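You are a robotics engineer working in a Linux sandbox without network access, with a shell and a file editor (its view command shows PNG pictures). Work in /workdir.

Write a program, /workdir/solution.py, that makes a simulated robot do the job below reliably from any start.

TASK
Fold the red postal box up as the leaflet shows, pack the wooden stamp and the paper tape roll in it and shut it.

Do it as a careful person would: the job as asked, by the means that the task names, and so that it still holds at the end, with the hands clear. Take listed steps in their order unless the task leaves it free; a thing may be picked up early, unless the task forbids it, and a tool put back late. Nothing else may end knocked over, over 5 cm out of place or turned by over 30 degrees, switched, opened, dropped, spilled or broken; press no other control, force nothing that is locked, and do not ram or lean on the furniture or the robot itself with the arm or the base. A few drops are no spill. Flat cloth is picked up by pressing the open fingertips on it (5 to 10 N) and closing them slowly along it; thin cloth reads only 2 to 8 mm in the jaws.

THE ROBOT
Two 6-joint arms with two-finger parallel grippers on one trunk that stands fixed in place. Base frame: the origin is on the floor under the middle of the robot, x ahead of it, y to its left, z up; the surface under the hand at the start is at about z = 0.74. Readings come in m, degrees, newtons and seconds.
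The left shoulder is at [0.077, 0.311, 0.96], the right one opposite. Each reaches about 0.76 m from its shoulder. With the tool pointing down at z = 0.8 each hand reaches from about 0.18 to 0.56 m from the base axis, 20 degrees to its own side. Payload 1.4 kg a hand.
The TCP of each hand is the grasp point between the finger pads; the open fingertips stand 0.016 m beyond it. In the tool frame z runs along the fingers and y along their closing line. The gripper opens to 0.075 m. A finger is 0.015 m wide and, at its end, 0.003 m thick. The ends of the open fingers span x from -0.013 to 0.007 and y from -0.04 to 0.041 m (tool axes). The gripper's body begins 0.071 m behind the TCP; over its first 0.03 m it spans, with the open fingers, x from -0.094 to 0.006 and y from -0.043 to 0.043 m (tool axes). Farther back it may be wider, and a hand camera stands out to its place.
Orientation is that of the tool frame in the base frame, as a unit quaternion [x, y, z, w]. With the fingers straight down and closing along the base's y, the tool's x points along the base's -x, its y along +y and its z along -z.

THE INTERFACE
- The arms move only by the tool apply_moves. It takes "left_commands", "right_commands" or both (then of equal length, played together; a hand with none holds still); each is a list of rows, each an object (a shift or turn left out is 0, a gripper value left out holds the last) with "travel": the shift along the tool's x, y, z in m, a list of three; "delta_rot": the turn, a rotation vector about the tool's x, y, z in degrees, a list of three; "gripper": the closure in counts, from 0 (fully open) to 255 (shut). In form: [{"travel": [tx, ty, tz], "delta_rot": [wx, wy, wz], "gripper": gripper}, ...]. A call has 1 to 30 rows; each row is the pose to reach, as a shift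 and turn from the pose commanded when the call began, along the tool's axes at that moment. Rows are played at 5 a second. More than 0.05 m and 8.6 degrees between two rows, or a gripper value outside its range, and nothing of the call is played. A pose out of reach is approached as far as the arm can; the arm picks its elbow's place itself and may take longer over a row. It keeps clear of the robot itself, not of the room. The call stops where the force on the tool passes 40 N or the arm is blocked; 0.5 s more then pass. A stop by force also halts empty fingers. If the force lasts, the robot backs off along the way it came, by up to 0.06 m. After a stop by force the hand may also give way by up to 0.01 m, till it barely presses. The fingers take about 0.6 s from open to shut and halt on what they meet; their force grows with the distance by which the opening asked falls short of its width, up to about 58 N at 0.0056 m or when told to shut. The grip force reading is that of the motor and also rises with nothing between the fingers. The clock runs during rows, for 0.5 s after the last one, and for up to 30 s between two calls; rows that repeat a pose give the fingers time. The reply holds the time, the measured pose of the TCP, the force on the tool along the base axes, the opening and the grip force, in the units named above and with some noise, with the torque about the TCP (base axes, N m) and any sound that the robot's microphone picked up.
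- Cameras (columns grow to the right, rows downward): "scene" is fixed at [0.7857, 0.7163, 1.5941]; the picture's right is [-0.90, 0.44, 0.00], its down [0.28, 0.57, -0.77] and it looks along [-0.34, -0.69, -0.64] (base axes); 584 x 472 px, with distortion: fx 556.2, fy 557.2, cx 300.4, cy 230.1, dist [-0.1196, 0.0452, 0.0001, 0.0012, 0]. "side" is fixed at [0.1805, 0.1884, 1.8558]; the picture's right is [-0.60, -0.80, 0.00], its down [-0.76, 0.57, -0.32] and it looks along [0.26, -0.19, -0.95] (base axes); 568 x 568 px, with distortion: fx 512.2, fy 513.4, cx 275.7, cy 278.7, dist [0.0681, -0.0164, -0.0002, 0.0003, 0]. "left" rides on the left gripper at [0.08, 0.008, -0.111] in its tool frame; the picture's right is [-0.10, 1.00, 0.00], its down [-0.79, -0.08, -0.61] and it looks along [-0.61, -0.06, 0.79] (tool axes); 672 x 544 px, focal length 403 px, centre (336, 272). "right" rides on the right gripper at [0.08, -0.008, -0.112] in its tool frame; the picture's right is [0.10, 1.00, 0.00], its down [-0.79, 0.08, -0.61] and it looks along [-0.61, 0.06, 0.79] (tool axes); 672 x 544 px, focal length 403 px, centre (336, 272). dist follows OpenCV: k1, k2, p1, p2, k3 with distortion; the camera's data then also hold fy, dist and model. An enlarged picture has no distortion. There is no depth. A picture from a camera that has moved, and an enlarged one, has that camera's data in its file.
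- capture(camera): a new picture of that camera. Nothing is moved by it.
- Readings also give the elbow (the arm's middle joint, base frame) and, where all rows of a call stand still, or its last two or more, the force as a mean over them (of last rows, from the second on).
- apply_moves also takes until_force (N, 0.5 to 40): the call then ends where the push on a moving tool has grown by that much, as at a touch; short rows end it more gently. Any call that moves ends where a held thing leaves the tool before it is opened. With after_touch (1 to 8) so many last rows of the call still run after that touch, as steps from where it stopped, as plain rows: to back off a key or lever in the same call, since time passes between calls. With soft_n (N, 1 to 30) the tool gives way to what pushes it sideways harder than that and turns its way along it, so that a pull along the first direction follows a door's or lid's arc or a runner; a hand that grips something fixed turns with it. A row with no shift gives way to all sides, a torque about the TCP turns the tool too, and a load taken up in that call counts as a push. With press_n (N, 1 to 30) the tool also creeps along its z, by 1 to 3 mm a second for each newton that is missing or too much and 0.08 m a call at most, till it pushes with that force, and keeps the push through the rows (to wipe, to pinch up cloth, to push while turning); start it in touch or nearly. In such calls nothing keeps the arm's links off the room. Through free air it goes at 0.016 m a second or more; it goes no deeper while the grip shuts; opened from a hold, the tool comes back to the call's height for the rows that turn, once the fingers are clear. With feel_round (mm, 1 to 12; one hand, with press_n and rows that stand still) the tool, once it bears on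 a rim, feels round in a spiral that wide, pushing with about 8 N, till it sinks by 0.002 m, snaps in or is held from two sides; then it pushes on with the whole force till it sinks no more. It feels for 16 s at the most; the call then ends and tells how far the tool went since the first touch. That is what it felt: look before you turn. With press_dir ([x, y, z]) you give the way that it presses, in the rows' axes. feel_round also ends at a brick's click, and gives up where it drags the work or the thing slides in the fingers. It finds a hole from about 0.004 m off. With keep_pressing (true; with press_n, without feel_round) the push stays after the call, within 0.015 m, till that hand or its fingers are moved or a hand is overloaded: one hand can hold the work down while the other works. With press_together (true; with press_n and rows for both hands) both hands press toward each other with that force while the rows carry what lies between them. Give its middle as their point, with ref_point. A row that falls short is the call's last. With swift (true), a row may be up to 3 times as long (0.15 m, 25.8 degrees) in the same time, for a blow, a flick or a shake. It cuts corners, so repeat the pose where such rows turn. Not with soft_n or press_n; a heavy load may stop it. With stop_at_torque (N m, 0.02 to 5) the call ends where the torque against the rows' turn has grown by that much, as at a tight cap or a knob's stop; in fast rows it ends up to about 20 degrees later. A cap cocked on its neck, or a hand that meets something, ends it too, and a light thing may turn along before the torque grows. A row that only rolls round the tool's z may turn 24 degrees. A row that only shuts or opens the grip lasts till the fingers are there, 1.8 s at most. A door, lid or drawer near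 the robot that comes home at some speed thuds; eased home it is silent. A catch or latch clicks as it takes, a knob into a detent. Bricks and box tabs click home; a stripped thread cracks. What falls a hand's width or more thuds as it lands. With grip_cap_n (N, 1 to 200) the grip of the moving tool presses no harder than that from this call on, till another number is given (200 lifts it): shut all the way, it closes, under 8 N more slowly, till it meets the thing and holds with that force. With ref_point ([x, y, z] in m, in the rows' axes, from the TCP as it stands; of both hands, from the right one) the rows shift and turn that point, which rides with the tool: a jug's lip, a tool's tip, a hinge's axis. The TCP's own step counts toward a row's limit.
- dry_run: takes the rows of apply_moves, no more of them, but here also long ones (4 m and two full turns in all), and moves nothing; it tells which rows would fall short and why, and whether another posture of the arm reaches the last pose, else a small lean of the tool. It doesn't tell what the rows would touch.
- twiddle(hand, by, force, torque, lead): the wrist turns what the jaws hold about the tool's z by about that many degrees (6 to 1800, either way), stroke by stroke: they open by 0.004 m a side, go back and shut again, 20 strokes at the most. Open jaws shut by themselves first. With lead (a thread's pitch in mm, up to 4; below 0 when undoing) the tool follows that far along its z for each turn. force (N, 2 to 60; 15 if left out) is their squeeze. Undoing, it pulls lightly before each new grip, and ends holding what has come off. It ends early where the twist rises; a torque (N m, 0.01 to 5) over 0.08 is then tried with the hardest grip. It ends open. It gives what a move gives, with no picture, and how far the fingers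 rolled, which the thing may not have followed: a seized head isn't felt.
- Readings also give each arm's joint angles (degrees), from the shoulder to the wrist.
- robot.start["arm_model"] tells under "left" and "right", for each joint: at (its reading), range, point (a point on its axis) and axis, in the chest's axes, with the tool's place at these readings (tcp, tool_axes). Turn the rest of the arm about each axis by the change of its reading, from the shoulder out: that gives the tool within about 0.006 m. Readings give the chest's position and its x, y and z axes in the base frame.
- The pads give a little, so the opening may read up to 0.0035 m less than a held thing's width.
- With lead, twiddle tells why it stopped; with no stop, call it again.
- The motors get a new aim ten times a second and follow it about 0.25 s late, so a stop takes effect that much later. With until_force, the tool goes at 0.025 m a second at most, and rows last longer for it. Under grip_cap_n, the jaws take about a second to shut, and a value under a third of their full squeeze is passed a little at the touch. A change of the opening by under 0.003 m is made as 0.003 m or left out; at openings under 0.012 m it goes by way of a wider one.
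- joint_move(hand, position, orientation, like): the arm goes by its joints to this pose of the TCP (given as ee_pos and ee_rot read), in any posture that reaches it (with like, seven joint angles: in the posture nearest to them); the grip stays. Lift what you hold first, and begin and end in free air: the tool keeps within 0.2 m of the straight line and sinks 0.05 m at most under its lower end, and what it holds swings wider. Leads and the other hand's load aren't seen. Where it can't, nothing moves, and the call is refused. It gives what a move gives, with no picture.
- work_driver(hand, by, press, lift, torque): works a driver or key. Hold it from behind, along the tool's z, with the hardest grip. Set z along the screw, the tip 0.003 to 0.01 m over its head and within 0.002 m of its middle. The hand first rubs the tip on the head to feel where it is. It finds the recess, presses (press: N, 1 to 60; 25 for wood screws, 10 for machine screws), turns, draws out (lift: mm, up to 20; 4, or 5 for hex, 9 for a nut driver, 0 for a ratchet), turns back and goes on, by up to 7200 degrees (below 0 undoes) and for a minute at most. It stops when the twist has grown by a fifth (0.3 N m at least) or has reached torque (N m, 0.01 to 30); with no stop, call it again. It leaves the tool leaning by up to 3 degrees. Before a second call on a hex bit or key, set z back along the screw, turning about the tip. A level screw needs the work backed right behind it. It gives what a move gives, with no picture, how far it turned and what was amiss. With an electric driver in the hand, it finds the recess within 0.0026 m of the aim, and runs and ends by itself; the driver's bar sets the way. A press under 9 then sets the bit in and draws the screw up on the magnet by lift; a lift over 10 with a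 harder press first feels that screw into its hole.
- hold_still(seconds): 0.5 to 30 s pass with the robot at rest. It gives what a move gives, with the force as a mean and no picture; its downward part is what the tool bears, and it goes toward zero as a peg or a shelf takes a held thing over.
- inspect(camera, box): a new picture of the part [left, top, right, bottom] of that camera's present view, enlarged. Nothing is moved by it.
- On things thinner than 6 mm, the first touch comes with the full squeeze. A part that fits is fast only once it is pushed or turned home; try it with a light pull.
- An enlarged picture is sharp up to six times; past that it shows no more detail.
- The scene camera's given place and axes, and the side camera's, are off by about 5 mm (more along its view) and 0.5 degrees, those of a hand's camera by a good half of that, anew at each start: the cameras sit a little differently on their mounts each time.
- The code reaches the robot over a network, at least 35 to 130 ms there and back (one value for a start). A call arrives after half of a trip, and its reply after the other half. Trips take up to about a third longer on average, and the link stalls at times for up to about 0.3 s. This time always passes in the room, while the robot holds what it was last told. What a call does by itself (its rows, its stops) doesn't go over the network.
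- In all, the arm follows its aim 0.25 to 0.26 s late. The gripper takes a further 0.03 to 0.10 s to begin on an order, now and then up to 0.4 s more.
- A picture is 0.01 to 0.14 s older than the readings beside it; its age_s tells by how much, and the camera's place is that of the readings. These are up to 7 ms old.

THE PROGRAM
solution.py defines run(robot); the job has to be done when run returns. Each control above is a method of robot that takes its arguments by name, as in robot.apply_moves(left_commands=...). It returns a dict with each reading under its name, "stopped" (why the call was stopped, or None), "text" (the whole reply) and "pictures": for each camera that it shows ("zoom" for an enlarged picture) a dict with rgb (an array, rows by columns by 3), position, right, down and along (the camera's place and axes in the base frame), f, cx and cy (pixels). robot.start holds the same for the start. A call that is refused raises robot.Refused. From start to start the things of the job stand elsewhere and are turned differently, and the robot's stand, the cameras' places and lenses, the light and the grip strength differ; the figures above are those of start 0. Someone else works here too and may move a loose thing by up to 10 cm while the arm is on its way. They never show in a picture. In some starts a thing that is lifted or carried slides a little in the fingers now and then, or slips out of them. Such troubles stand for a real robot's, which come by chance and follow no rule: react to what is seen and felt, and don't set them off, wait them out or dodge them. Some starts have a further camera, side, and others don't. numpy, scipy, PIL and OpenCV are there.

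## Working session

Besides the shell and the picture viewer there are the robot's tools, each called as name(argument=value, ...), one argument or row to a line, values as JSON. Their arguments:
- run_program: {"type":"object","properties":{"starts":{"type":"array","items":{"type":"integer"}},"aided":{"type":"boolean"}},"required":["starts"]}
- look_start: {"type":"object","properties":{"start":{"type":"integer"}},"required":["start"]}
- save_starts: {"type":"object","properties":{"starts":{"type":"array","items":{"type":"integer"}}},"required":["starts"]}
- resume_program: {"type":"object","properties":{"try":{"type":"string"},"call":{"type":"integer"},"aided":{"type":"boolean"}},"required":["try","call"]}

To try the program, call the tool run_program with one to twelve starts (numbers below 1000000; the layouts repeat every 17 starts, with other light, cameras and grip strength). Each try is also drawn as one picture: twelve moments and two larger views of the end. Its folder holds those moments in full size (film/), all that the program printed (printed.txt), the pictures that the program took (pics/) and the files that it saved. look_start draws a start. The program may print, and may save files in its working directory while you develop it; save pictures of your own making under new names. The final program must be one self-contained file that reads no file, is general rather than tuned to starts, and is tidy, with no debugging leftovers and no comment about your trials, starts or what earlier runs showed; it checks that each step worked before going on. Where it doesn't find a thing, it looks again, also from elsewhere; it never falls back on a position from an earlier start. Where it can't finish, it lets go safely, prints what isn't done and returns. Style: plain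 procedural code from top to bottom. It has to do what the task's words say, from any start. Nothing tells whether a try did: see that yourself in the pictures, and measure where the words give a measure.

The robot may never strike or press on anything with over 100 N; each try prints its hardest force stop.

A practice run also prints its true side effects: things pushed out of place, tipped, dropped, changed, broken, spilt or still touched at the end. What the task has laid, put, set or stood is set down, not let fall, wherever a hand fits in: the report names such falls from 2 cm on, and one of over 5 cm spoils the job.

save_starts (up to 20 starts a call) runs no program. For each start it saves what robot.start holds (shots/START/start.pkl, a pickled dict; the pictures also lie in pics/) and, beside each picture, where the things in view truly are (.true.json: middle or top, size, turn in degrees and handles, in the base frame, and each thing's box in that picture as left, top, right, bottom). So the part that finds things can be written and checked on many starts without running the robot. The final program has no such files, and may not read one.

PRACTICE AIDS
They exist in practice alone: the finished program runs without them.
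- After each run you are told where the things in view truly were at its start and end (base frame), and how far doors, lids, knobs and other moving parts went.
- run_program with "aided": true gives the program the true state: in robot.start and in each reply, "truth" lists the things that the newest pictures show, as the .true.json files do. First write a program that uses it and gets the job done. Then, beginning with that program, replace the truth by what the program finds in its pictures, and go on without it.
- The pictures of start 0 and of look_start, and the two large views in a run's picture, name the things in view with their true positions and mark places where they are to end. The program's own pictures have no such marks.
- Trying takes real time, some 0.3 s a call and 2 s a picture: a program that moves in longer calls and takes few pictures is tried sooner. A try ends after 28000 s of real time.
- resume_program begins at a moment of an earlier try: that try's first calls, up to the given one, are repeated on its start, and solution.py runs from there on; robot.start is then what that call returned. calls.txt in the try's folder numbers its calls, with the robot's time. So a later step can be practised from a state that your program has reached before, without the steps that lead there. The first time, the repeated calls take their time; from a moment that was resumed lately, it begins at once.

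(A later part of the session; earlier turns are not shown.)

View /workdir/pics/a.png

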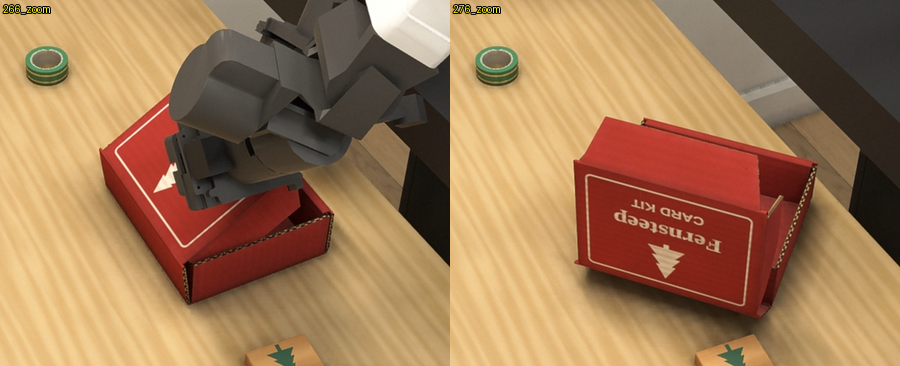

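```bash
cd /workdir; ls; ls dev; wc -l dev/*.py; cat solution.py
```

```text
cams.py
chk.py
dev
e1.py
e2.py
e3.py
e4.py
e5.py
e6.py
e7.py
e8.py
e9.py
last.sh
ll.sh
pics
piv.py
rect.py
runs
sheet.py
shots
show.py
solution.py
start0
top.py
__pycache__
ctl.py
kin.py
model.py
off.py
rig.py
seq.py
  317 dev/ctl.py
  110 dev/kin.py
  158 dev/model.py
  167 dev/off.py
  144 dev/rig.py
  429 dev/seq.py
 1325 total
import sys; sys.path.insert(0,'/workdir/dev')
from seq import *
def run(robot):
    begin(robot,(43,205))
    S['box']=true_box()
    try:
        shut(25)
        swing(left=park_pose('left'),right=park_pose('right')); log(tline())
        call('hold_still',seconds=10)
        shot(w=0.16,at=(0,0,60)); log(tline())
    except Abort: pass
```

```bash
cd /workdir; cat dev/kin.py dev/model.py dev/rig.py
```

```text
import numpy as np
from scipy.spatial.transform import Rotation

HANDS = ("left", "right")
JOINTS = [0, 1, 3, 4, 5, 6]
ARM = {}


def unit(v):
    v = np.asarray(v, float)
    return v / np.linalg.norm(v)


def rot(vec):
    x, y, z = vec
    a = (x * x + y * y + z * z) ** 0.5
    if a < 1e-12:
        return np.eye(3)
    k = np.array([[0, -z, y], [z, 0, -x], [-y, x, 0]]) / a
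    return np.eye(3) + np.sin(a) * k + (1 - np.cos(a)) * (k @ k)


def turn(axis, degrees):
    return rot(unit(axis) * np.radians(degrees))


def rotvec(R):
    w = np.array([R[2, 1] - R[1, 2], R[0, 2] - R[2, 0], R[1, 0] - R[0, 1]]) / 2
    s, c = np.linalg.norm(w), (np.trace(R) - 1) / 2
    if s < 1e-4:
        return w if c > 0 else Rotation.from_matrix(R).as_rotvec()
    return w * np.arctan2(s, c) / s


def pose(p=(0, 0, 0), R=None):
    T = np.eye(4)
    T[:3, 3] = p
    if R is not None:
        T[:3, :3] = R
    return T


def inv(T):
    return pose(-T[:3, :3].T @ T[:3, 3], T[:3, :3].T)


def apply(T, pts):
    return np.asarray(pts, float) @ T[:3, :3].T + T[:3, 3]


def load_arms(start):
    chest = np.round(start["chest position"], 3)
    for h in HANDS:
        m = start["arm_model"][h]
        axes = Rotation.from_matrix(np.array(m["tool_axes"]).T).as_matrix()
        ARM[h] = dict(at=np.radians(m["at"])[JOINTS], range=np.radians(m["range"])[JOINTS],
                      point=np.array(m["point"])[JOINTS] + chest,
                      axis=np.array([unit(m["axis"][j]) for j in JOINTS]),
                      tool=pose(np.array(m["tcp"]) + chest, axes))


def forward(h, q):
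    """Tool pose, joint points and joint axes at joint angles q."""
    arm = ARM[h]
    R, p = np.eye(3), np.zeros(3)
    points, axes = np.empty((6, 3)), np.empty((6, 3))
    for j in range(6):
        points[j], axes[j] = R @ arm["point"][j] + p, R @ arm["axis"][j]
        R = R @ rot(arm["axis"][j] * (q[j] - arm["at"][j]))
        p = points[j] - R @ arm["point"][j]
    return pose(p, R) @ arm["tool"], points, axes


def jacobian(T, points, axes):
    return np.vstack([np.cross(axes, T[:3, 3] - points).T, axes.T])


def inverse(h, T, q, steps=30, shift=0):
    """Joint angles for tool pose T, found from q, and by how much (m) they miss it."""
    q = np.array(q, float)
    lo, hi = ARM[h]["range"].T + shift
    w = np.array([1, 1, 1, 0.2, 0.2, 0.2])
    for _ in range(steps):
        F, points, axes = forward(h, q)
        e = np.r_[T[:3, 3] - F[:3, 3], rotvec(T[:3, :3] @ F[:3, :3].T)] * w
        if np.linalg.norm(e) < 1e-5:
            break
        J = jacobian(F, points, axes) * w[:, None]
        dq = np.linalg.solve(J.T @ J + 1e-5 * np.eye(6), J.T @ e)
        q = np.clip(q + dq * min(1, 0.5 / (np.abs(dq).max() + 1e-9)), lo, hi)
    return q, np.linalg.norm(e)


def read_pose(r, h):
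    return pose(r[h + "_ee_pos"], Rotation.from_quat(r[h + "_ee_rot"]).as_matrix())


def read_joints(r, h):
    return np.radians(r[h + "_joint angles"])[JOINTS]


def frame(z, x):
    """Orientation with its z along z and its x as near to x as it can be."""
    z = unit(z)
    x = unit(np.asarray(x, float) - z * np.dot(x, z))
    return np.column_stack([x, np.cross(z, x), z])


def blend(A, B, t):
    return pose(A[:3, 3] + t * (B[:3, 3] - A[:3, 3]), rot(t * rotvec(B[:3, :3] @ A[:3, :3].T)) @ A[:3, :3])
import cv2
import numpy as np
from kin import *

HALF = 0.0014


def blank():
    """Panels of the blank, lying flat: name -> parent, hinge point, hinge axis, outline (mm; x to the lid, y to the left)."""
    def both(half):
        return half + [(x, -y) for x, y in half[::-1]]
    panels = {
        "base": (None, (0, 0), (0, 1), both([(-69.2, 81.6), (69.2, 81.6)])),
        "front": ("base", (-69.2, 0), (0, 1), both([(-117.1, 82.4), (-75, 82.4), (-69.2, 81.2)])),
        "top": ("front", (-117.1, 0), (0, 1), both([(-123.8, 78.1), (-117.1, 78.3)])),
        "inner": ("top", (-123.8, 0), (0, 1), both([(-168.4, 26.5), (-171.2, 29), (-171.2, 60), (-168.4, 62.5), (-168.4, 75.3), (-123.8, 78.1)])),
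        "back": ("base", (69.2, 0), (0, -1), both([(69.2, 81), (117.1, 81)])),
        "lid": ("back", (117.1, 0), (0, -1), both([(117.1, 77.2), (243.8, 77.2)])),
        "flap": ("lid", (243.8, 0), (0, -1), both([(243.8, 71.6), (283.2, 60)])),
    }
    for h, s in (("left", 1), ("right", -1)):
        def own(pts):
            return [(x, s * y) for x, y in pts[::s]]
        panels[h + " side"] = ("base", (0, s * 81.6), (s, 0), own([(-66, 128.4), (66, 128.4), (66, 81.6), (-66, 81.6)]))
        panels[h + " front ear"] = (h + " side", (-65.7, 0), (0, 1), own([(-124.5, 116.4), (-105, 126.6), (-66, 126.6), (-66, 84), (-124.5, 84)]))
        panels[h + " back ear"] = (h + " side", (65.7, 0), (0, -1), own([(66, 126.6), (101, 126.6), (120.5, 116.4), (120.5, 84), (66, 84)]))
        panels[h + " wing"] = ("lid", (0, s * 76.8), (s, 0), own([(122.8, 76.8), (124.4, 84), (129.5, 92), (138, 100), (150, 107.7), (166, 116), (222, 116), (236.8, 76.8)]))
    return {n: (p, np.array([*o, 0]) / 1000 + [0, 0, HALF], np.array([*a, 0.0]), np.array(pts) / 1000) for n, (p, o, a, pts) in panels.items()}


PANELS = blank()
NAMES = list(PANELS)
SLOTS = [np.array([(-64.5, a), (-59.8, a), (-59.8, b), (-64.5, b)]) / 1000 for a, b in ((26.6, 63), (-63, -26.6))]


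def panel_poses(angles):
    """Where each panel's flat place has gone, in the box's frame, with the creases at these angles (degrees)."""
    poses = {}
    for n, (parent, origin, axis, _) in PANELS.items():
        R = turn(axis, angles.get(n, 0.0))
        poses[n] = poses[parent] @ pose(origin - R @ origin, R) if parent else np.eye(4)
    return poses


def inside(poly, pts):
    a, b = poly, np.roll(poly, -1, 0)
    x, y = pts[:, :1], pts[:, 1:2]
    dy = np.where(b[:, 1] == a[:, 1], 1e-12, b[:, 1] - a[:, 1])
    return (((a[:, 1] > y) != (b[:, 1] > y)) & (x < a[:, 0] + (y - a[:, 1]) * (b[:, 0] - a[:, 0]) / dy)).sum(1) % 2 == 1


def rim_samples(spacing=0.003):
    """Points along the cut edges of the blank: panel number, flat place, outward normal."""
    rows = []
    for i, n in enumerate(NAMES):
        for poly in [PANELS[n][3]] + (SLOTS if n == "base" else []):
            for a, b in zip(poly, np.roll(poly, -1, 0)):
                k = max(1, int(np.linalg.norm(b - a) / spacing))
                d = unit(b - a)
                rows += [(i, *(a + (b - a) * (j + 0.5) / k), -d[1], d[0]) for j in range(k)]
    rows = np.array(rows)
    beyond = rows[:, 1:3] + 0.0007 * rows[:, 3:5]
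    joined = np.any([inside(PANELS[n][3], beyond) for n in NAMES], 0) & ~np.any([inside(s, beyond) for s in SLOTS], 0)
    return rows, joined


RIM, JOINED = rim_samples()


def camera_pose(pic):
    return pose(pic["position"], Rotation.from_matrix(np.column_stack([pic["right"], pic["down"], pic["along"]])).as_matrix())


def project(pic, pts):
    """Pixels of points given in the camera's frame."""
    z = np.maximum(pts[..., 2], 1e-3)
    x, y = pts[..., 0] / z, pts[..., 1] / z
    if "dist" in pic:
        k1, k2, p1, p2, k3 = pic["dist"]
        r2 = np.minimum(x * x + y * y, 1.0)
        g = 1 + r2 * (k1 + r2 * (k2 + r2 * k3))
        x, y = x * g + 2 * p1 * x * y + p2 * (r2 + 2 * x * x), y * g + p1 * (r2 + 2 * y * y) + 2 * p2 * x * y
    return np.stack([pic["f"] * x + pic["cx"] - 0.5, pic.get("fy", pic["f"]) * y + pic["cy"] - 0.5], -1)


def sample(img, px):
    return cv2.remap(img, px[..., 0].astype(np.float32), px[..., 1].astype(np.float32), cv2.INTER_LINEAR, borderMode=cv2.BORDER_REPLICATE)


def redness(rgb):
    """About 1 on the red card, 0 elsewhere; and a mask of the dark grey robot."""
    f = cv2.GaussianBlur(rgb.astype(np.float32), (0, 0), 0.6)
    r, g, b = f[..., 0], f[..., 1], f[..., 2]
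    red = np.clip(((r - g) - (g - b)) / (r + 25), -0.2, 0.7)
    grey = ((r - g) < 0.25 * r + 3) & (f.max(2) < 110) & ((r - b) < 25)
    grey = cv2.dilate(cv2.morphologyEx(grey.astype(np.uint8), cv2.MORPH_OPEN, np.ones((9, 9))), np.ones((5, 5)))
    return red, grey


def fit_flat(pic, box_in_cam, reaches=(40, 24, 12, 6, 4, 4), sigma=(0.02, 0.1)):
    red, grey = redness(pic["rgb"])
    rim = RIM[~JOINED]
    P = np.c_[rim[:, 1:3], np.full(len(rim), 2 * HALF)]
    N = np.c_[rim[:, 3:5], np.zeros(len(rim))]
    T, T0 = box_in_cam.copy(), box_in_cam
    H, W = red.shape
    for reach in reaches:
        C = apply(T, P)
        px = project(pic, C)
        tang = project(pic, apply(T, P + 1e-4 * np.cross([0, 0, 1], N))) - px
        out = project(pic, apply(T, P + 1e-4 * N)) - px
        n = np.c_[tang[:, 1], -tang[:, 0]]
        n *= (np.sign((n * out).sum(1)) / (np.linalg.norm(n, axis=1) + 1e-12))[:, None]
        s = np.arange(-reach - 3, reach + 3.01, 0.5)
        line = px[:, None] + s[None, :, None] * n[:, None]
        v = sample(red, line)
        bad = (sample(grey.astype(np.float32), line) > 0) | (line[..., 0] < 1) | (line[..., 1] < 1) | (line[..., 0] > W - 2) | (line[..., 1] > H - 2)
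        d = np.zeros_like(v)
        d[:, 3:-3] = v[:, :-6] - v[:, 6:]
        d[cv2.dilate(bad.astype(np.uint8), np.ones((1, 9))) > 0] = 0
        k = np.argmax(d * np.exp(-0.5 * (s / reach) ** 2), 1).clip(1, len(s) - 2)
        i = np.arange(len(k))
        a, b, c = d[i, k - 1], d[i, k], d[i, k + 1]
        off = s[k] + 0.25 * np.clip((a - c) / np.minimum(a - 2 * b + c, -1e-6), -1, 1)
        ok = (b > 0.18) & (C[:, 2] > 0.03) & ~bad[:, len(s) // 2]
        target = px + off[:, None] * n
        if ok.sum() < 8:
            return T, 0, 9, target[ok]
        for _ in range(4):
            C = apply(T, P[ok])
            p0 = project(pic, C)
            res = ((target[ok] - p0) * n[ok]).sum(1)
            mid = np.array([0, 0, 0.15])
            J = np.stack([((project(pic, C + 1e-5 * (e if j < 3 else np.cross(e, C - mid))) - p0) * n[ok]).sum(1) / 1e-5
                          for j, e in enumerate(np.r_[np.eye(3), np.eye(3)])], 1)
            w = 1 / (1 + (res / (reach / 5)) ** 2) / (reach / 3) ** 2
            D = T @ inv(T0)
            prior = np.diag(np.repeat(1 / np.array(sigma) ** 2, 3))
            x = np.r_[apply(D, mid) - mid, rotvec(D[:3, :3])]
            dx = np.linalg.solve(J.T @ (J * w[:, None]) + prior, J.T @ (w * res) - prior @ x)
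            R = rot(dx[3:])
            T = pose(mid - R @ mid + dx[:3], R) @ T
    return T, int(ok.sum()), float(np.median(np.abs(res))), target[ok]


def draw(pic, T, angles={}, pts=None, img=None, col=(0, 255, 255)):
    im = np.ascontiguousarray(pic["rgb"][..., ::-1]) if img is None else img
    poses = panel_poses(angles)
    for n in NAMES:
        for poly in [PANELS[n][3]] + (SLOTS if n == "base" else []):
            for a, b in zip(poly, np.roll(poly, -1, 0)):
                C = apply(T @ poses[n], [[*a, 2 * HALF], [*b, 2 * HALF]])
                if C[:, 2].min() > 0.02:
                    p = (project(pic, C) * 8).round().astype(int)
                    cv2.line(im, tuple(map(int, p[0])), tuple(map(int, p[1])), col, 1, cv2.LINE_AA, 3)
    if pts is not None:
        for p in pts: cv2.circle(im, tuple(int(x) for x in (p * 8).round()), 10, (255, 0, 0), -1, cv2.LINE_AA, 3)
    return im
import pickle, copy, os, glob
import numpy; numpy.set_printoptions(suppress=True)
import numpy as np
from kin import *

S = {}
LOG = []
_f = []

def log(*a):
    if not _f: _f.append(open('log.txt', 'a'))
    s = ' '.join(np.array2string(x, precision=4, suppress_small=True, max_line_width=200) if isinstance(x, np.ndarray) else (f'{x:.4g}' if isinstance(x, float) else str(x)) for x in a)
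    _f[0].write(f"[{S.get('n',0)}] " + s + '\n'); _f[0].flush()

def short(n): return ''.join(w[0] for w in n.replace('red postal box', '').split()) or 'box'

def truth(r=None):
    r = r or S['r']
    return {t['name'].replace('red postal box ', ''): t for t in r.get('truth', [])}

def tline(r=None):
    th = truth(r)
    out = []
    for n, t in th.items():
        if 'now' in t:
            if abs(t['now'] - S.setdefault('told', {}).get(n, 0)) > 1.5:
                S['told'][n] = t['now']; out.append(f"{n.replace('left ','L').replace('right ','R').replace(' ','')}={t['now']:.0f}")
        elif n == 'red postal box':
            b = f"box={t['centre'][0]:.3f},{t['centre'][1]:.3f},{t['yaw']+90:.0f},t{t['tilt']}"
            if S.get('toldbox') != b: out.insert(0, b)
            S['toldbox'] = b
    return ' '.join(out)

def begin(robot, resume=None):
    S['robot'] = robot
    if resume:
        d = glob.glob(f'/workdir/runs/{resume[0]:03d}_*')[0]
        st = pickle.load(open(f'{d}/st/{resume[1]}.pkl', 'rb'))
        S.update(st['S']); ARM.update(st['ARM'])
        S['r'] = robot.start
        os.makedirs('st', exist_ok=True)
        return
    r = robot.start
    load_arms(r)
    S.update(r=r, n=0, cmd={h: read_pose(r, h) for h in HANDS}, grip={h: 0 for h in HANDS}, start={k: v for k, v in r.items()})
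    os.makedirs('st', exist_ok=True)
    snap()

def snap():
    d = {k: v for k, v in S.items() if k not in ('robot', 'start')}
    d['r'] = {k: v for k, v in S['r'].items() if k != 'pictures'}
    pickle.dump(dict(S=d, ARM=ARM), open(f"st/{S['n']}.pkl", 'wb'))

def call(name, **kw):
    S['n'] += 1
    r = getattr(S['robot'], name)(**kw)
    if 'left_ee_pos' in r: S['r'] = r
    else: S['r'] = dict(S['r'], truth=r.get('truth', []))
    if r.get('stopped'): log('STOPPED', r['stopped'][:90])
    for k in r:
        if not (k.startswith(('left_', 'right_', 'chest')) or 'joints allow' in k or 'times;' in k or k.startswith(('stops so far', 'stopped')) or k in ('text', 'clock', 'truth', 'pictures', 'taken')): log('KEY', k[:40], str(r[k])[:110])
    snap()
    return r

def picture(cam, box=None):
    r = call('inspect', camera=cam, box=[int(b) for b in box]) if box is not None else call('capture', camera=cam)
    return r['pictures']['zoom' if box is not None else cam]

def meas(h): return read_pose(S['r'], h)

def play(paths, grips=None, **kw):
    """paths: hand -> list of absolute commanded poses, one per row."""
    n = max(len(p) for p in paths.values())
    for a in range(0, n, 30):
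        args = {}
        last = {}
        for h, p in paths.items():
            C = S['cmd'][h]
            rows = []
            for i in range(a, min(n, a + 30)):
                T = p[min(i, len(p) - 1)]
                D = inv(C) @ T
                row = dict(travel=[float(x) for x in D[:3, 3]], delta_rot=[float(x) for x in np.degrees(rotvec(D[:3, :3]))])
                if grips and h in grips:
                    g = grips[h]
                    row['gripper'] = int(g[min(i, len(g) - 1)] if np.ndim(g) else g)
                    S['grip'][h] = row['gripper']
                rows.append(row)
            last[h] = T
            args[h + '_commands'] = rows
        S['cmd'].update(last)
        r = call('apply_moves', **args, **kw)
        if r.get('stopped'):
            for h in paths: S['cmd'][h] = meas(h)
            snap()
            return r
    return r

def steps_between(A, B, step, ang):
    return int(max(1, np.ceil(np.linalg.norm(B[:3, 3] - A[:3, 3]) / step - 1e-6), np.ceil(np.degrees(np.linalg.norm(rotvec(B[:3, :3] @ A[:3, :3].T))) / ang - 1e-6)))

def go(left=None, right=None, grips=None, step=0.03, ang=8, hold=0, **kw):
    """Each of left/right: a pose or list of waypoints (equal length)."""
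    tg = {h: (list(t) if isinstance(t, (list, tuple)) else [t]) for h, t in (('left', left), ('right', right)) if t is not None}
    paths = {h: [] for h in tg}
    prev = {h: S['cmd'][h] for h in tg}
    for k in range(max(len(t) for t in tg.values())):
        nxt = {h: t[min(k, len(t) - 1)] for h, t in tg.items()}
        n = max(steps_between(prev[h], nxt[h], step, ang) for h in tg)
        for h in tg: paths[h] += [blend(prev[h], nxt[h], (i + 1) / n) for i in range(n)]
        prev = nxt
    for h in tg: paths[h] += [paths[h][-1]] * hold
    return play(paths, grips, **kw)

def err(h):
    M, C = meas(h), S['cmd'][h]
    return np.r_[(M[:3, 3] - C[:3, 3]) * 1000, np.degrees(rotvec(M[:3, :3] @ C[:3, :3].T))].round(1)


def jgo(grips=None, hold=0, seeds={}, **tg):
    """Joint-space move to poses."""
    qs = {}
    for h, T in tg.items():
        q0, _ = inverse(h, S['cmd'][h], read_joints(S['r'], h))
        q1, e = (T, 0) if np.ndim(T) == 1 else inverse(h, T, seeds.get(h, np.radians([20, 40, 90, 30, 90, 0])), 60)
        if e > 1e-3: log('UNREACHABLE', h, e, np.degrees(q1))
        qs[h] = q0, q1
    n = 1
    while True:
        paths = {h: [forward(h, a + (b - a) * i / n)[0] for i in range(n + 1)] for h, (a, b) in qs.items()}
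        if all(steps_between(A, B, 0.04, 8) == 1 for p in paths.values() for A, B in zip(p, p[1:])): break
        n += 1
    return play({h: p[1:] + [p[-1]] * hold for h, p in paths.items()}, grips)


class Abort(Exception): pass

def ang(n):
    t = truth().get(n)
    return t['now'] if t else float('nan')

def need(c, what=''):
    if not c:
        log('ABORT', what); raise Abort(what)
```

```bash
cd /workdir; cat dev/ctl.py
```

```text
from rig import *
from model import *
from scipy.optimize import least_squares

TABLE = 0.74
TIP = np.array([0.0, 0.0, 0.016])
SIGN = {"left": 1, "right": -1}
MASSES = ((1.5, 1), (1.0, 2), (0.45, 3), (0.4, 4), (0.6, 5))
CAL_SIGMA = np.r_[[0.04] * 6, [0.004] * 3, [0.012] * 3, 0, 0.002, 0.004, 0.012, 0.012, 0, [0.005] * 3]


def gravity(h, q):
    F, p, a = forward(h, q)
    centres = [(p[1] + p[2]) / 2, (p[2] + p[3]) / 2, p[4], p[5], p[5] + 0.05 * F[:3, 2]]
    tau = np.zeros(6)
    for (m, last), c in zip(MASSES, centres):
        d = c - p[:last + 1]
        tau[:last + 1] += 9.81 * m * (d[:, 0] * a[:last + 1, 1] - d[:, 1] * a[:last + 1, 0])
    return tau


def twist(x, about=np.zeros(3)):
    R = rot(x[3:6])
    return pose(about - R @ about + x[:3], R)


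def true_pose(h, q, cal=None, tau=None):
    cal = S["cal"][h] if cal is None else cal
    tau = gravity(h, q) if tau is None else tau
    return twist(cal[6:12], ARM[h]["point"][0]) @ forward(h, q + cal[:6] + cal[12:18] * tau)[0]


def joints(h):
    return inverse(h, meas(h), read_joints(S["r"], h), 3)[0]


def hand(h, push=None):
    """Best guess of where the tool truly is, while it pushes with this force (box frame)."""
    q = joints(h)
    tau = gravity(h, q)
    if push is not None:
        tau = tau + yield_to(h, q, S["box"][:3, :3] @ push) * STIFFNESS
    return S["fix"][h] @ true_pose(h, q, tau=tau)


def solve(h, T, q):
    """Joint readings at which the tool truly has pose T, and the miss."""
    cal = S["cal"][h]
    N = inv(twist(cal[6:12], ARM[h]["point"][0])) @ inv(S["fix"][h]) @ T
    for _ in range(2):
        shift = cal[:6] + cal[12:18] * gravity(h, q)
        q, miss = inverse(h, N, q + shift, 40, shift)
        q = q - shift
    return q, miss


def mount(h, cal=None):
    cal = S["cal"][h] if cal is None else cal
    return twist(np.r_[0, 0, 0, cal[18:21]], TIP) @ S["mount"][h]


def fingertips(rgb):
    v = cv2.GaussianBlur(rgb[..., 0].astype(np.float32), (0, 0), 0.5)
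    out = []
    for x0, x1 in ((190, 290), (400, 490)):
        sub = v[170:290, x0:x1]
        lo, hi = np.percentile(sub[-25:], 8), np.percentile(sub[:20], 50)
        n, lab, st, _ = cv2.connectedComponentsWithStats((sub < lo + 0.35 * (hi - lo)).astype(np.uint8))
        if n < 2 or hi - lo < 45:
            return None
        k = 1 + np.argmax(st[1:, 4])
        top = st[k, 1]
        cx = int(round(np.nonzero(lab[:top + 6] == k)[1].mean()))
        if not (5 <= top < 100 and 10 <= cx < x1 - x0 - 11):
            return None
        patch = sub[top - 4:top + 8, cx - 10:cx + 11]
        bg, fg = np.median(patch[:2]), np.percentile(patch, 5)
        cover = np.clip((bg - patch) / (bg - fg + 1e-6), 0, 1)
        cover[cover < 0.15] = 0
        y = np.interp(15, np.cumsum(cover.sum(1)), np.arange(12) + 0.5)
        w = cover * np.clip(y + 2 - np.arange(12), 0, 1)[:, None]
        out.append([x0 + cx - 10 + w.sum(0) @ np.arange(21) / (w.sum() + 1e-9), 170 + top - 4 + y])
    return np.array(out)


def mount_from_tips(pic, given, tips):
    marks = np.array([[0.0047, -0.0398, 0.0155], [0.0047, 0.0398, 0.0155]])
    sigma = np.repeat([0.004, 0.005], 3)
    def res(x):
        return np.r_[(project(pic, apply(inv(twist(x * sigma, given[:3, 3]) @ given), marks)) - tips).ravel() / 0.3, x]
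    return twist(least_squares(res, np.zeros(6)).x * sigma, given[:3, 3]) @ given


STIFFNESS = np.array([80.0, 80.0, 80.0, 10.0, 11.0, 10.0])


def yield_to(h, q, force, at=TIP):
    """By how much the soft joints give way when the point `at` of the tool pushes with this force."""
    F, points, axes = forward(h, q)
    return np.cross(axes, apply(F, at) - points) @ force / STIFFNESS


def drive(paths, grips=None, lead=1.0, push={}, at={}, **kw):
    """Play joint paths (hand -> list of joint readings), leading each joint by its friction."""
    rows = {}
    for h, qs in paths.items():
        last, way = S["aim"][h] if h in push else joints(h), S["way"][h]
        lo, hi = ARM[h]["range"].T
        out = []
        force = np.asarray(push.get(h, np.zeros(3)), float) @ S["box"][:3, :3].T
        for i, q in enumerate(qs):
            f = force[min(i, len(force) - 1)] if force.ndim == 2 else force
            d = q - last
            moved = np.abs(d) > 0.0012
            way = np.where(moved, np.sign(d), way)
            last = np.where(moved, q, last)
            out.append(forward(h, np.clip(q + lead * way * S["friction"][h] + yield_to(h, q, f, at.get(h, TIP)), lo + 0.01, hi - 0.01))[0])
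        S["way"][h], S["aim"][h] = way, qs[-1]
        rows[h] = out
    n = max(len(p) for p in rows.values())
    fine, fgrips = {h: [] for h in rows}, {h: [] for h in (grips or {})}
    prev = {h: S["cmd"][h] for h in rows}
    for i in range(n):
        nxt = {h: p[min(i, len(p) - 1)] for h, p in rows.items()}
        k = max(steps_between(prev[h], nxt[h], 0.048, 8.4) for h in rows)
        for h in rows:
            fine[h] += [blend(prev[h], nxt[h], (j + 1) / k) for j in range(k)]
        for h, g in (grips or {}).items():
            fgrips[h] += [g[min(i, len(g) - 1)] if np.ndim(g) else g] * k
        prev = nxt
    return play(fine, fgrips, **kw)


def goal(h):
    return S["fix"][h] @ true_pose(h, S["aim"][h])


def move(left=None, right=None, grips=None, step=0.02, ang=6, hold=0, **kw):
    """Straight lines through true poses."""
    tg = {h: (list(t) if isinstance(t, (list, tuple)) else [t]) for h, t in (("left", left), ("right", right)) if t is not None}
    prev = {h: goal(h) for h in tg}
    paths = {h: [] for h in tg}
    q = {h: S["aim"][h] for h in tg}
    worst = 0
    for k in range(max(len(t) for t in tg.values())):
        nxt = {h: t[min(k, len(t) - 1)] for h, t in tg.items()}
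        n = max(steps_between(prev[h], nxt[h], step, ang) for h in tg)
        for h in tg:
            for i in range(n):
                q[h], miss = solve(h, blend(prev[h], nxt[h], (i + 1) / n), q[h])
                worst = max(worst, miss)
                paths[h].append(q[h])
        prev = nxt
    if worst > 0.001: log("MISS", worst, {h: np.degrees(v).round() for h, v in q.items()})
    return drive({h: p + [p[-1]] * hold for h, p in paths.items()}, grips, **kw)


SEED = np.radians([20, 40, 90, 30, 90, 0])


def swing(grips=None, hold=0, lead=1.0, **tg):
    """Joint-space move to true poses or joint readings."""
    ends = {}
    for h, T in tg.items():
        q, miss = (T, 0) if np.ndim(T) == 1 else solve(h, T, SEED)
        if miss > 0.001: log("MISS", h, miss, np.degrees(q).round())
        ends[h] = S["aim"][h], q
    n = max(max(steps_between(forward(h, a)[0], forward(h, b)[0], 0.035, 7), int(np.abs(b - a).max() / 0.12) + 1) for h, (a, b) in ends.items())
    return drive({h: [a + (b - a) * (i + 1) / n for i in range(n)] + [b] * hold for h, (a, b) in ends.items()}, grips, lead)


def tool(tip, z, x):
    R = frame(z, x)
    return pose(np.asarray(tip, float) - R @ TIP, R)


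def tip_of(T):
    return apply(T, TIP)


def in_box(T):
    return S["box"] @ T


def setup():
    r = S["r"]
    S.update(cal={h: np.zeros(21) for h in HANDS}, fix={h: np.eye(4) for h in HANDS}, way={h: np.zeros(6) for h in HANDS},
             aim={h: joints(h) for h in HANDS}, friction={h: np.radians([0.2, 0.85, 0.5, 0.5, 0.6, 0.5]) for h in HANDS},
             mount={h: inv(meas(h)) @ camera_pose(r["pictures"][h]) for h in HANDS})


def park_pose(h):
    return tool([0.27, 0.40 * SIGN[h], 0.93], [0, 0, -1], [-1, 0, 0])


def survey_poses(h):
    """Postures from which the hand's camera sees the blank, as unlike each other as the work will ask for."""
    s = SIGN[h]
    out = []
    for (u, v), lean, side, roll, dist in (((0.03, 0.0), 10, 0, 0, 0.15), ((-0.04, 0.03), 10, 0, 70, 0.11), ((-0.03, 0.05), 40, 0, 60, 0.12), ((0.06, 0.02), 40, 0, 0, 0.12),
                                           ((0.10, 0.03), 25, 20, -60, 0.12), ((0.0, 0.03), 40, -25, -60, 0.12), ((-0.08, 0.03), 5, 15, -60, 0.11), ((0.0, 0.07), 15, -25, 0, 0.10)):
        spot = apply(S["box"], [u, s * v, 0])
        out_dir = unit((spot - ARM[h]["point"][0]) * [1, 1, 0])
        across = np.cross([0, 0, 1], out_dir)
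        for more in (0, 10, 20, 30):
            R = turn(out_dir, s * side) @ turn(across, -(lean + more)) @ frame([0, 0, -1], -out_dir) @ turn([0, 0, 1], s * roll)
            T = pose(spot - R @ unit([-0.25, 0, 1]) * dist - R @ [0.04, 0, 0], R)
            T[2, 3] = max(T[2, 3], TABLE + 0.085)
            q, miss = solve(h, T, SEED)
            lo, hi = ARM[h]["range"].T
            if miss < 1e-4 and np.all((q > lo + 0.1) & (q < hi - 0.1)) and q[2] > 0.4:
                out.append(q)
                break
    return out


def calibrate(obs):
    """Fit both arms' errors and the blank's place to the blank as the hands' cameras saw it."""
    B0 = S["box"]
    def unpack(x):
        return {h: x[3 + 21 * i:24 + 21 * i] * CAL_SIGMA for i, h in enumerate(HANDS)}, B0 @ twist(np.r_[x[:2] * 0.01, 0, 0, 0, x[2] * 0.03])
    taus = [gravity(h, q) for h, q, _ in obs]
    def errors(x):
        cal, B = unpack(x)
        out = []
        for (h, q, seen), tau in zip(obs, taus):
            F = true_pose(h, q, cal[h], tau)
            G = B @ inv(seen) @ inv(mount(h, cal[h]))
            out.append(np.r_[(tip_of(F) - tip_of(G)) / 0.0007, rotvec(F[:3, :3] @ G[:3, :3].T) / 0.004])
        return np.array(out)
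    fit = least_squares(lambda x: np.r_[errors(x).ravel(), x], np.zeros(45), loss="soft_l1", f_scale=2, max_nfev=25)
    S["cal"], S["box"] = unpack(fit.x)
    return errors(fit.x) * np.repeat([0.7, 0.23], 3)


def survey():
    obs = []
    swing(left=park_pose("left"), right=park_pose("right"))
    for h in HANDS:
        tips, lags, mine = [], [], []
        for q in survey_poses(h):
            before = joints(h)
            swing(**{h: q}, hold=2, lead=0)
            pic = picture(h)
            now = joints(h)
            lags.append(np.where(np.abs(q - before) > 0.05, (q - now) * np.sign(q - before), np.nan))
            guess = inv(hand(h) @ mount(h)) @ S["box"]
            seen, n, res, pts = fit_flat(pic, guess)
            cv2.imwrite(f"sv{S['n']}.png", draw(pic, seen, pts=pts))
            if n > 120 and res < 0.6:
                obs.append((h, now, seen))
                S["fix"][h] = S["box"] @ inv(seen) @ inv(mount(h)) @ inv(true_pose(h, now))
            else: log('bad fit', h, n, res)
            t = fingertips(pic["rgb"])
            if t is not None:
                tips.append(t)
        S["fix"][h] = np.eye(4)
        S["mount"][h] = mount_from_tips(pic, S["mount"][h], np.median(tips, 0))
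        log(h, "friction", np.degrees(S["friction"][h]).round(2), np.degrees(np.nanstd(lags, 0)).round(2), "mount", S["mount"][h][:3, 3], len(tips))
        swing(**{h: park_pose(h)})
    e = calibrate(obs)
    S["obs"] = obs
    log("cal rms", e.std(0).round(2), "max", np.abs(e).max(0).round(2), len(obs), "box", S["box"][:3, 3], np.degrees(rotvec(S["box"][:3, :3]))[2])
    for h in HANDS: log(h, np.degrees(S["cal"][h][:6]).round(1), (S["cal"][h][6:9] * 1000).round(1), np.degrees(S["cal"][h][9:]).round(2))
    snap()


def true_box():
    t = truth()["red postal box"]
    return pose([*t["centre"][:2], TABLE], turn([0, 0, 1], t["yaw"] + 90))


def where(h):
    T = inv(S["box"]) @ hand(h)
    G = inv(S["box"]) @ goal(h)
    return f"{h[0]} tip {(tip_of(T) * 1000).round(1)} lag {((tip_of(T) - tip_of(G)) * 1000).round(1)} F {(np.array(S['r'][h + '_contact_force']) @ S['box'][:3, :3]).round(1)} op {S['r'][h + '_opening']}"


def B(tip_mm, z, x):
    return in_box(tool(np.array(tip_mm, float) / 1000, z, x))


def shot(cam="scene", at=(0, 0, 20), w=0.17):
    if "fixed" not in S:
        S["fixed"] = {c: {k: v for k, v in p.items() if k != "rgb"} for c, p in pickle.load(open(f"/workdir/shots/{S.get('startno', 0)}/start.pkl", "rb"))["pictures"].items()}
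    pic = S["fixed"][cam]
    C = apply(inv(camera_pose(pic)) @ S["box"], np.array(at) / 1000)
    px = project(pic, C)
    r = min(w * pic["f"] / C[2], 200)
    W, H = (584, 472) if cam == "scene" else (568, 568)
    px = np.clip(px, [r + 1, r + 1], [W - r - 1, H - r - 1])
    return picture(cam, [px[0] - r, px[1] - r, px[0] + r, px[1] + r])


def settle(h, tol=0.001, tries=3):
    for _ in range(tries):
        if np.linalg.norm(tip_of(hand(h)) - tip_of(goal(h))) < tol:
            break
        drive({h: [S["aim"][h]] * 2})


def counts(opening_mm):
    return int(round(255 * (1 - opening_mm / 75)))


def pad(p, z, x, facing, opening):
    """Pose that puts the end of the pad which faces this way at p (mm, box frame)."""
    T = B(p, z, x)
    s = np.sign(T[:3, 1] @ S["box"][:3, :3] @ np.array(facing, float))
    T[:3, 3] += s * opening / 2000 * T[:3, 1]
    return T


def lean(deg, toward):
    """Tool direction: down, with the fingertips leading toward this level direction."""
    a = np.radians(deg)
    return np.r_[np.sin(a) * unit(toward[:2]), -np.cos(a)]
```

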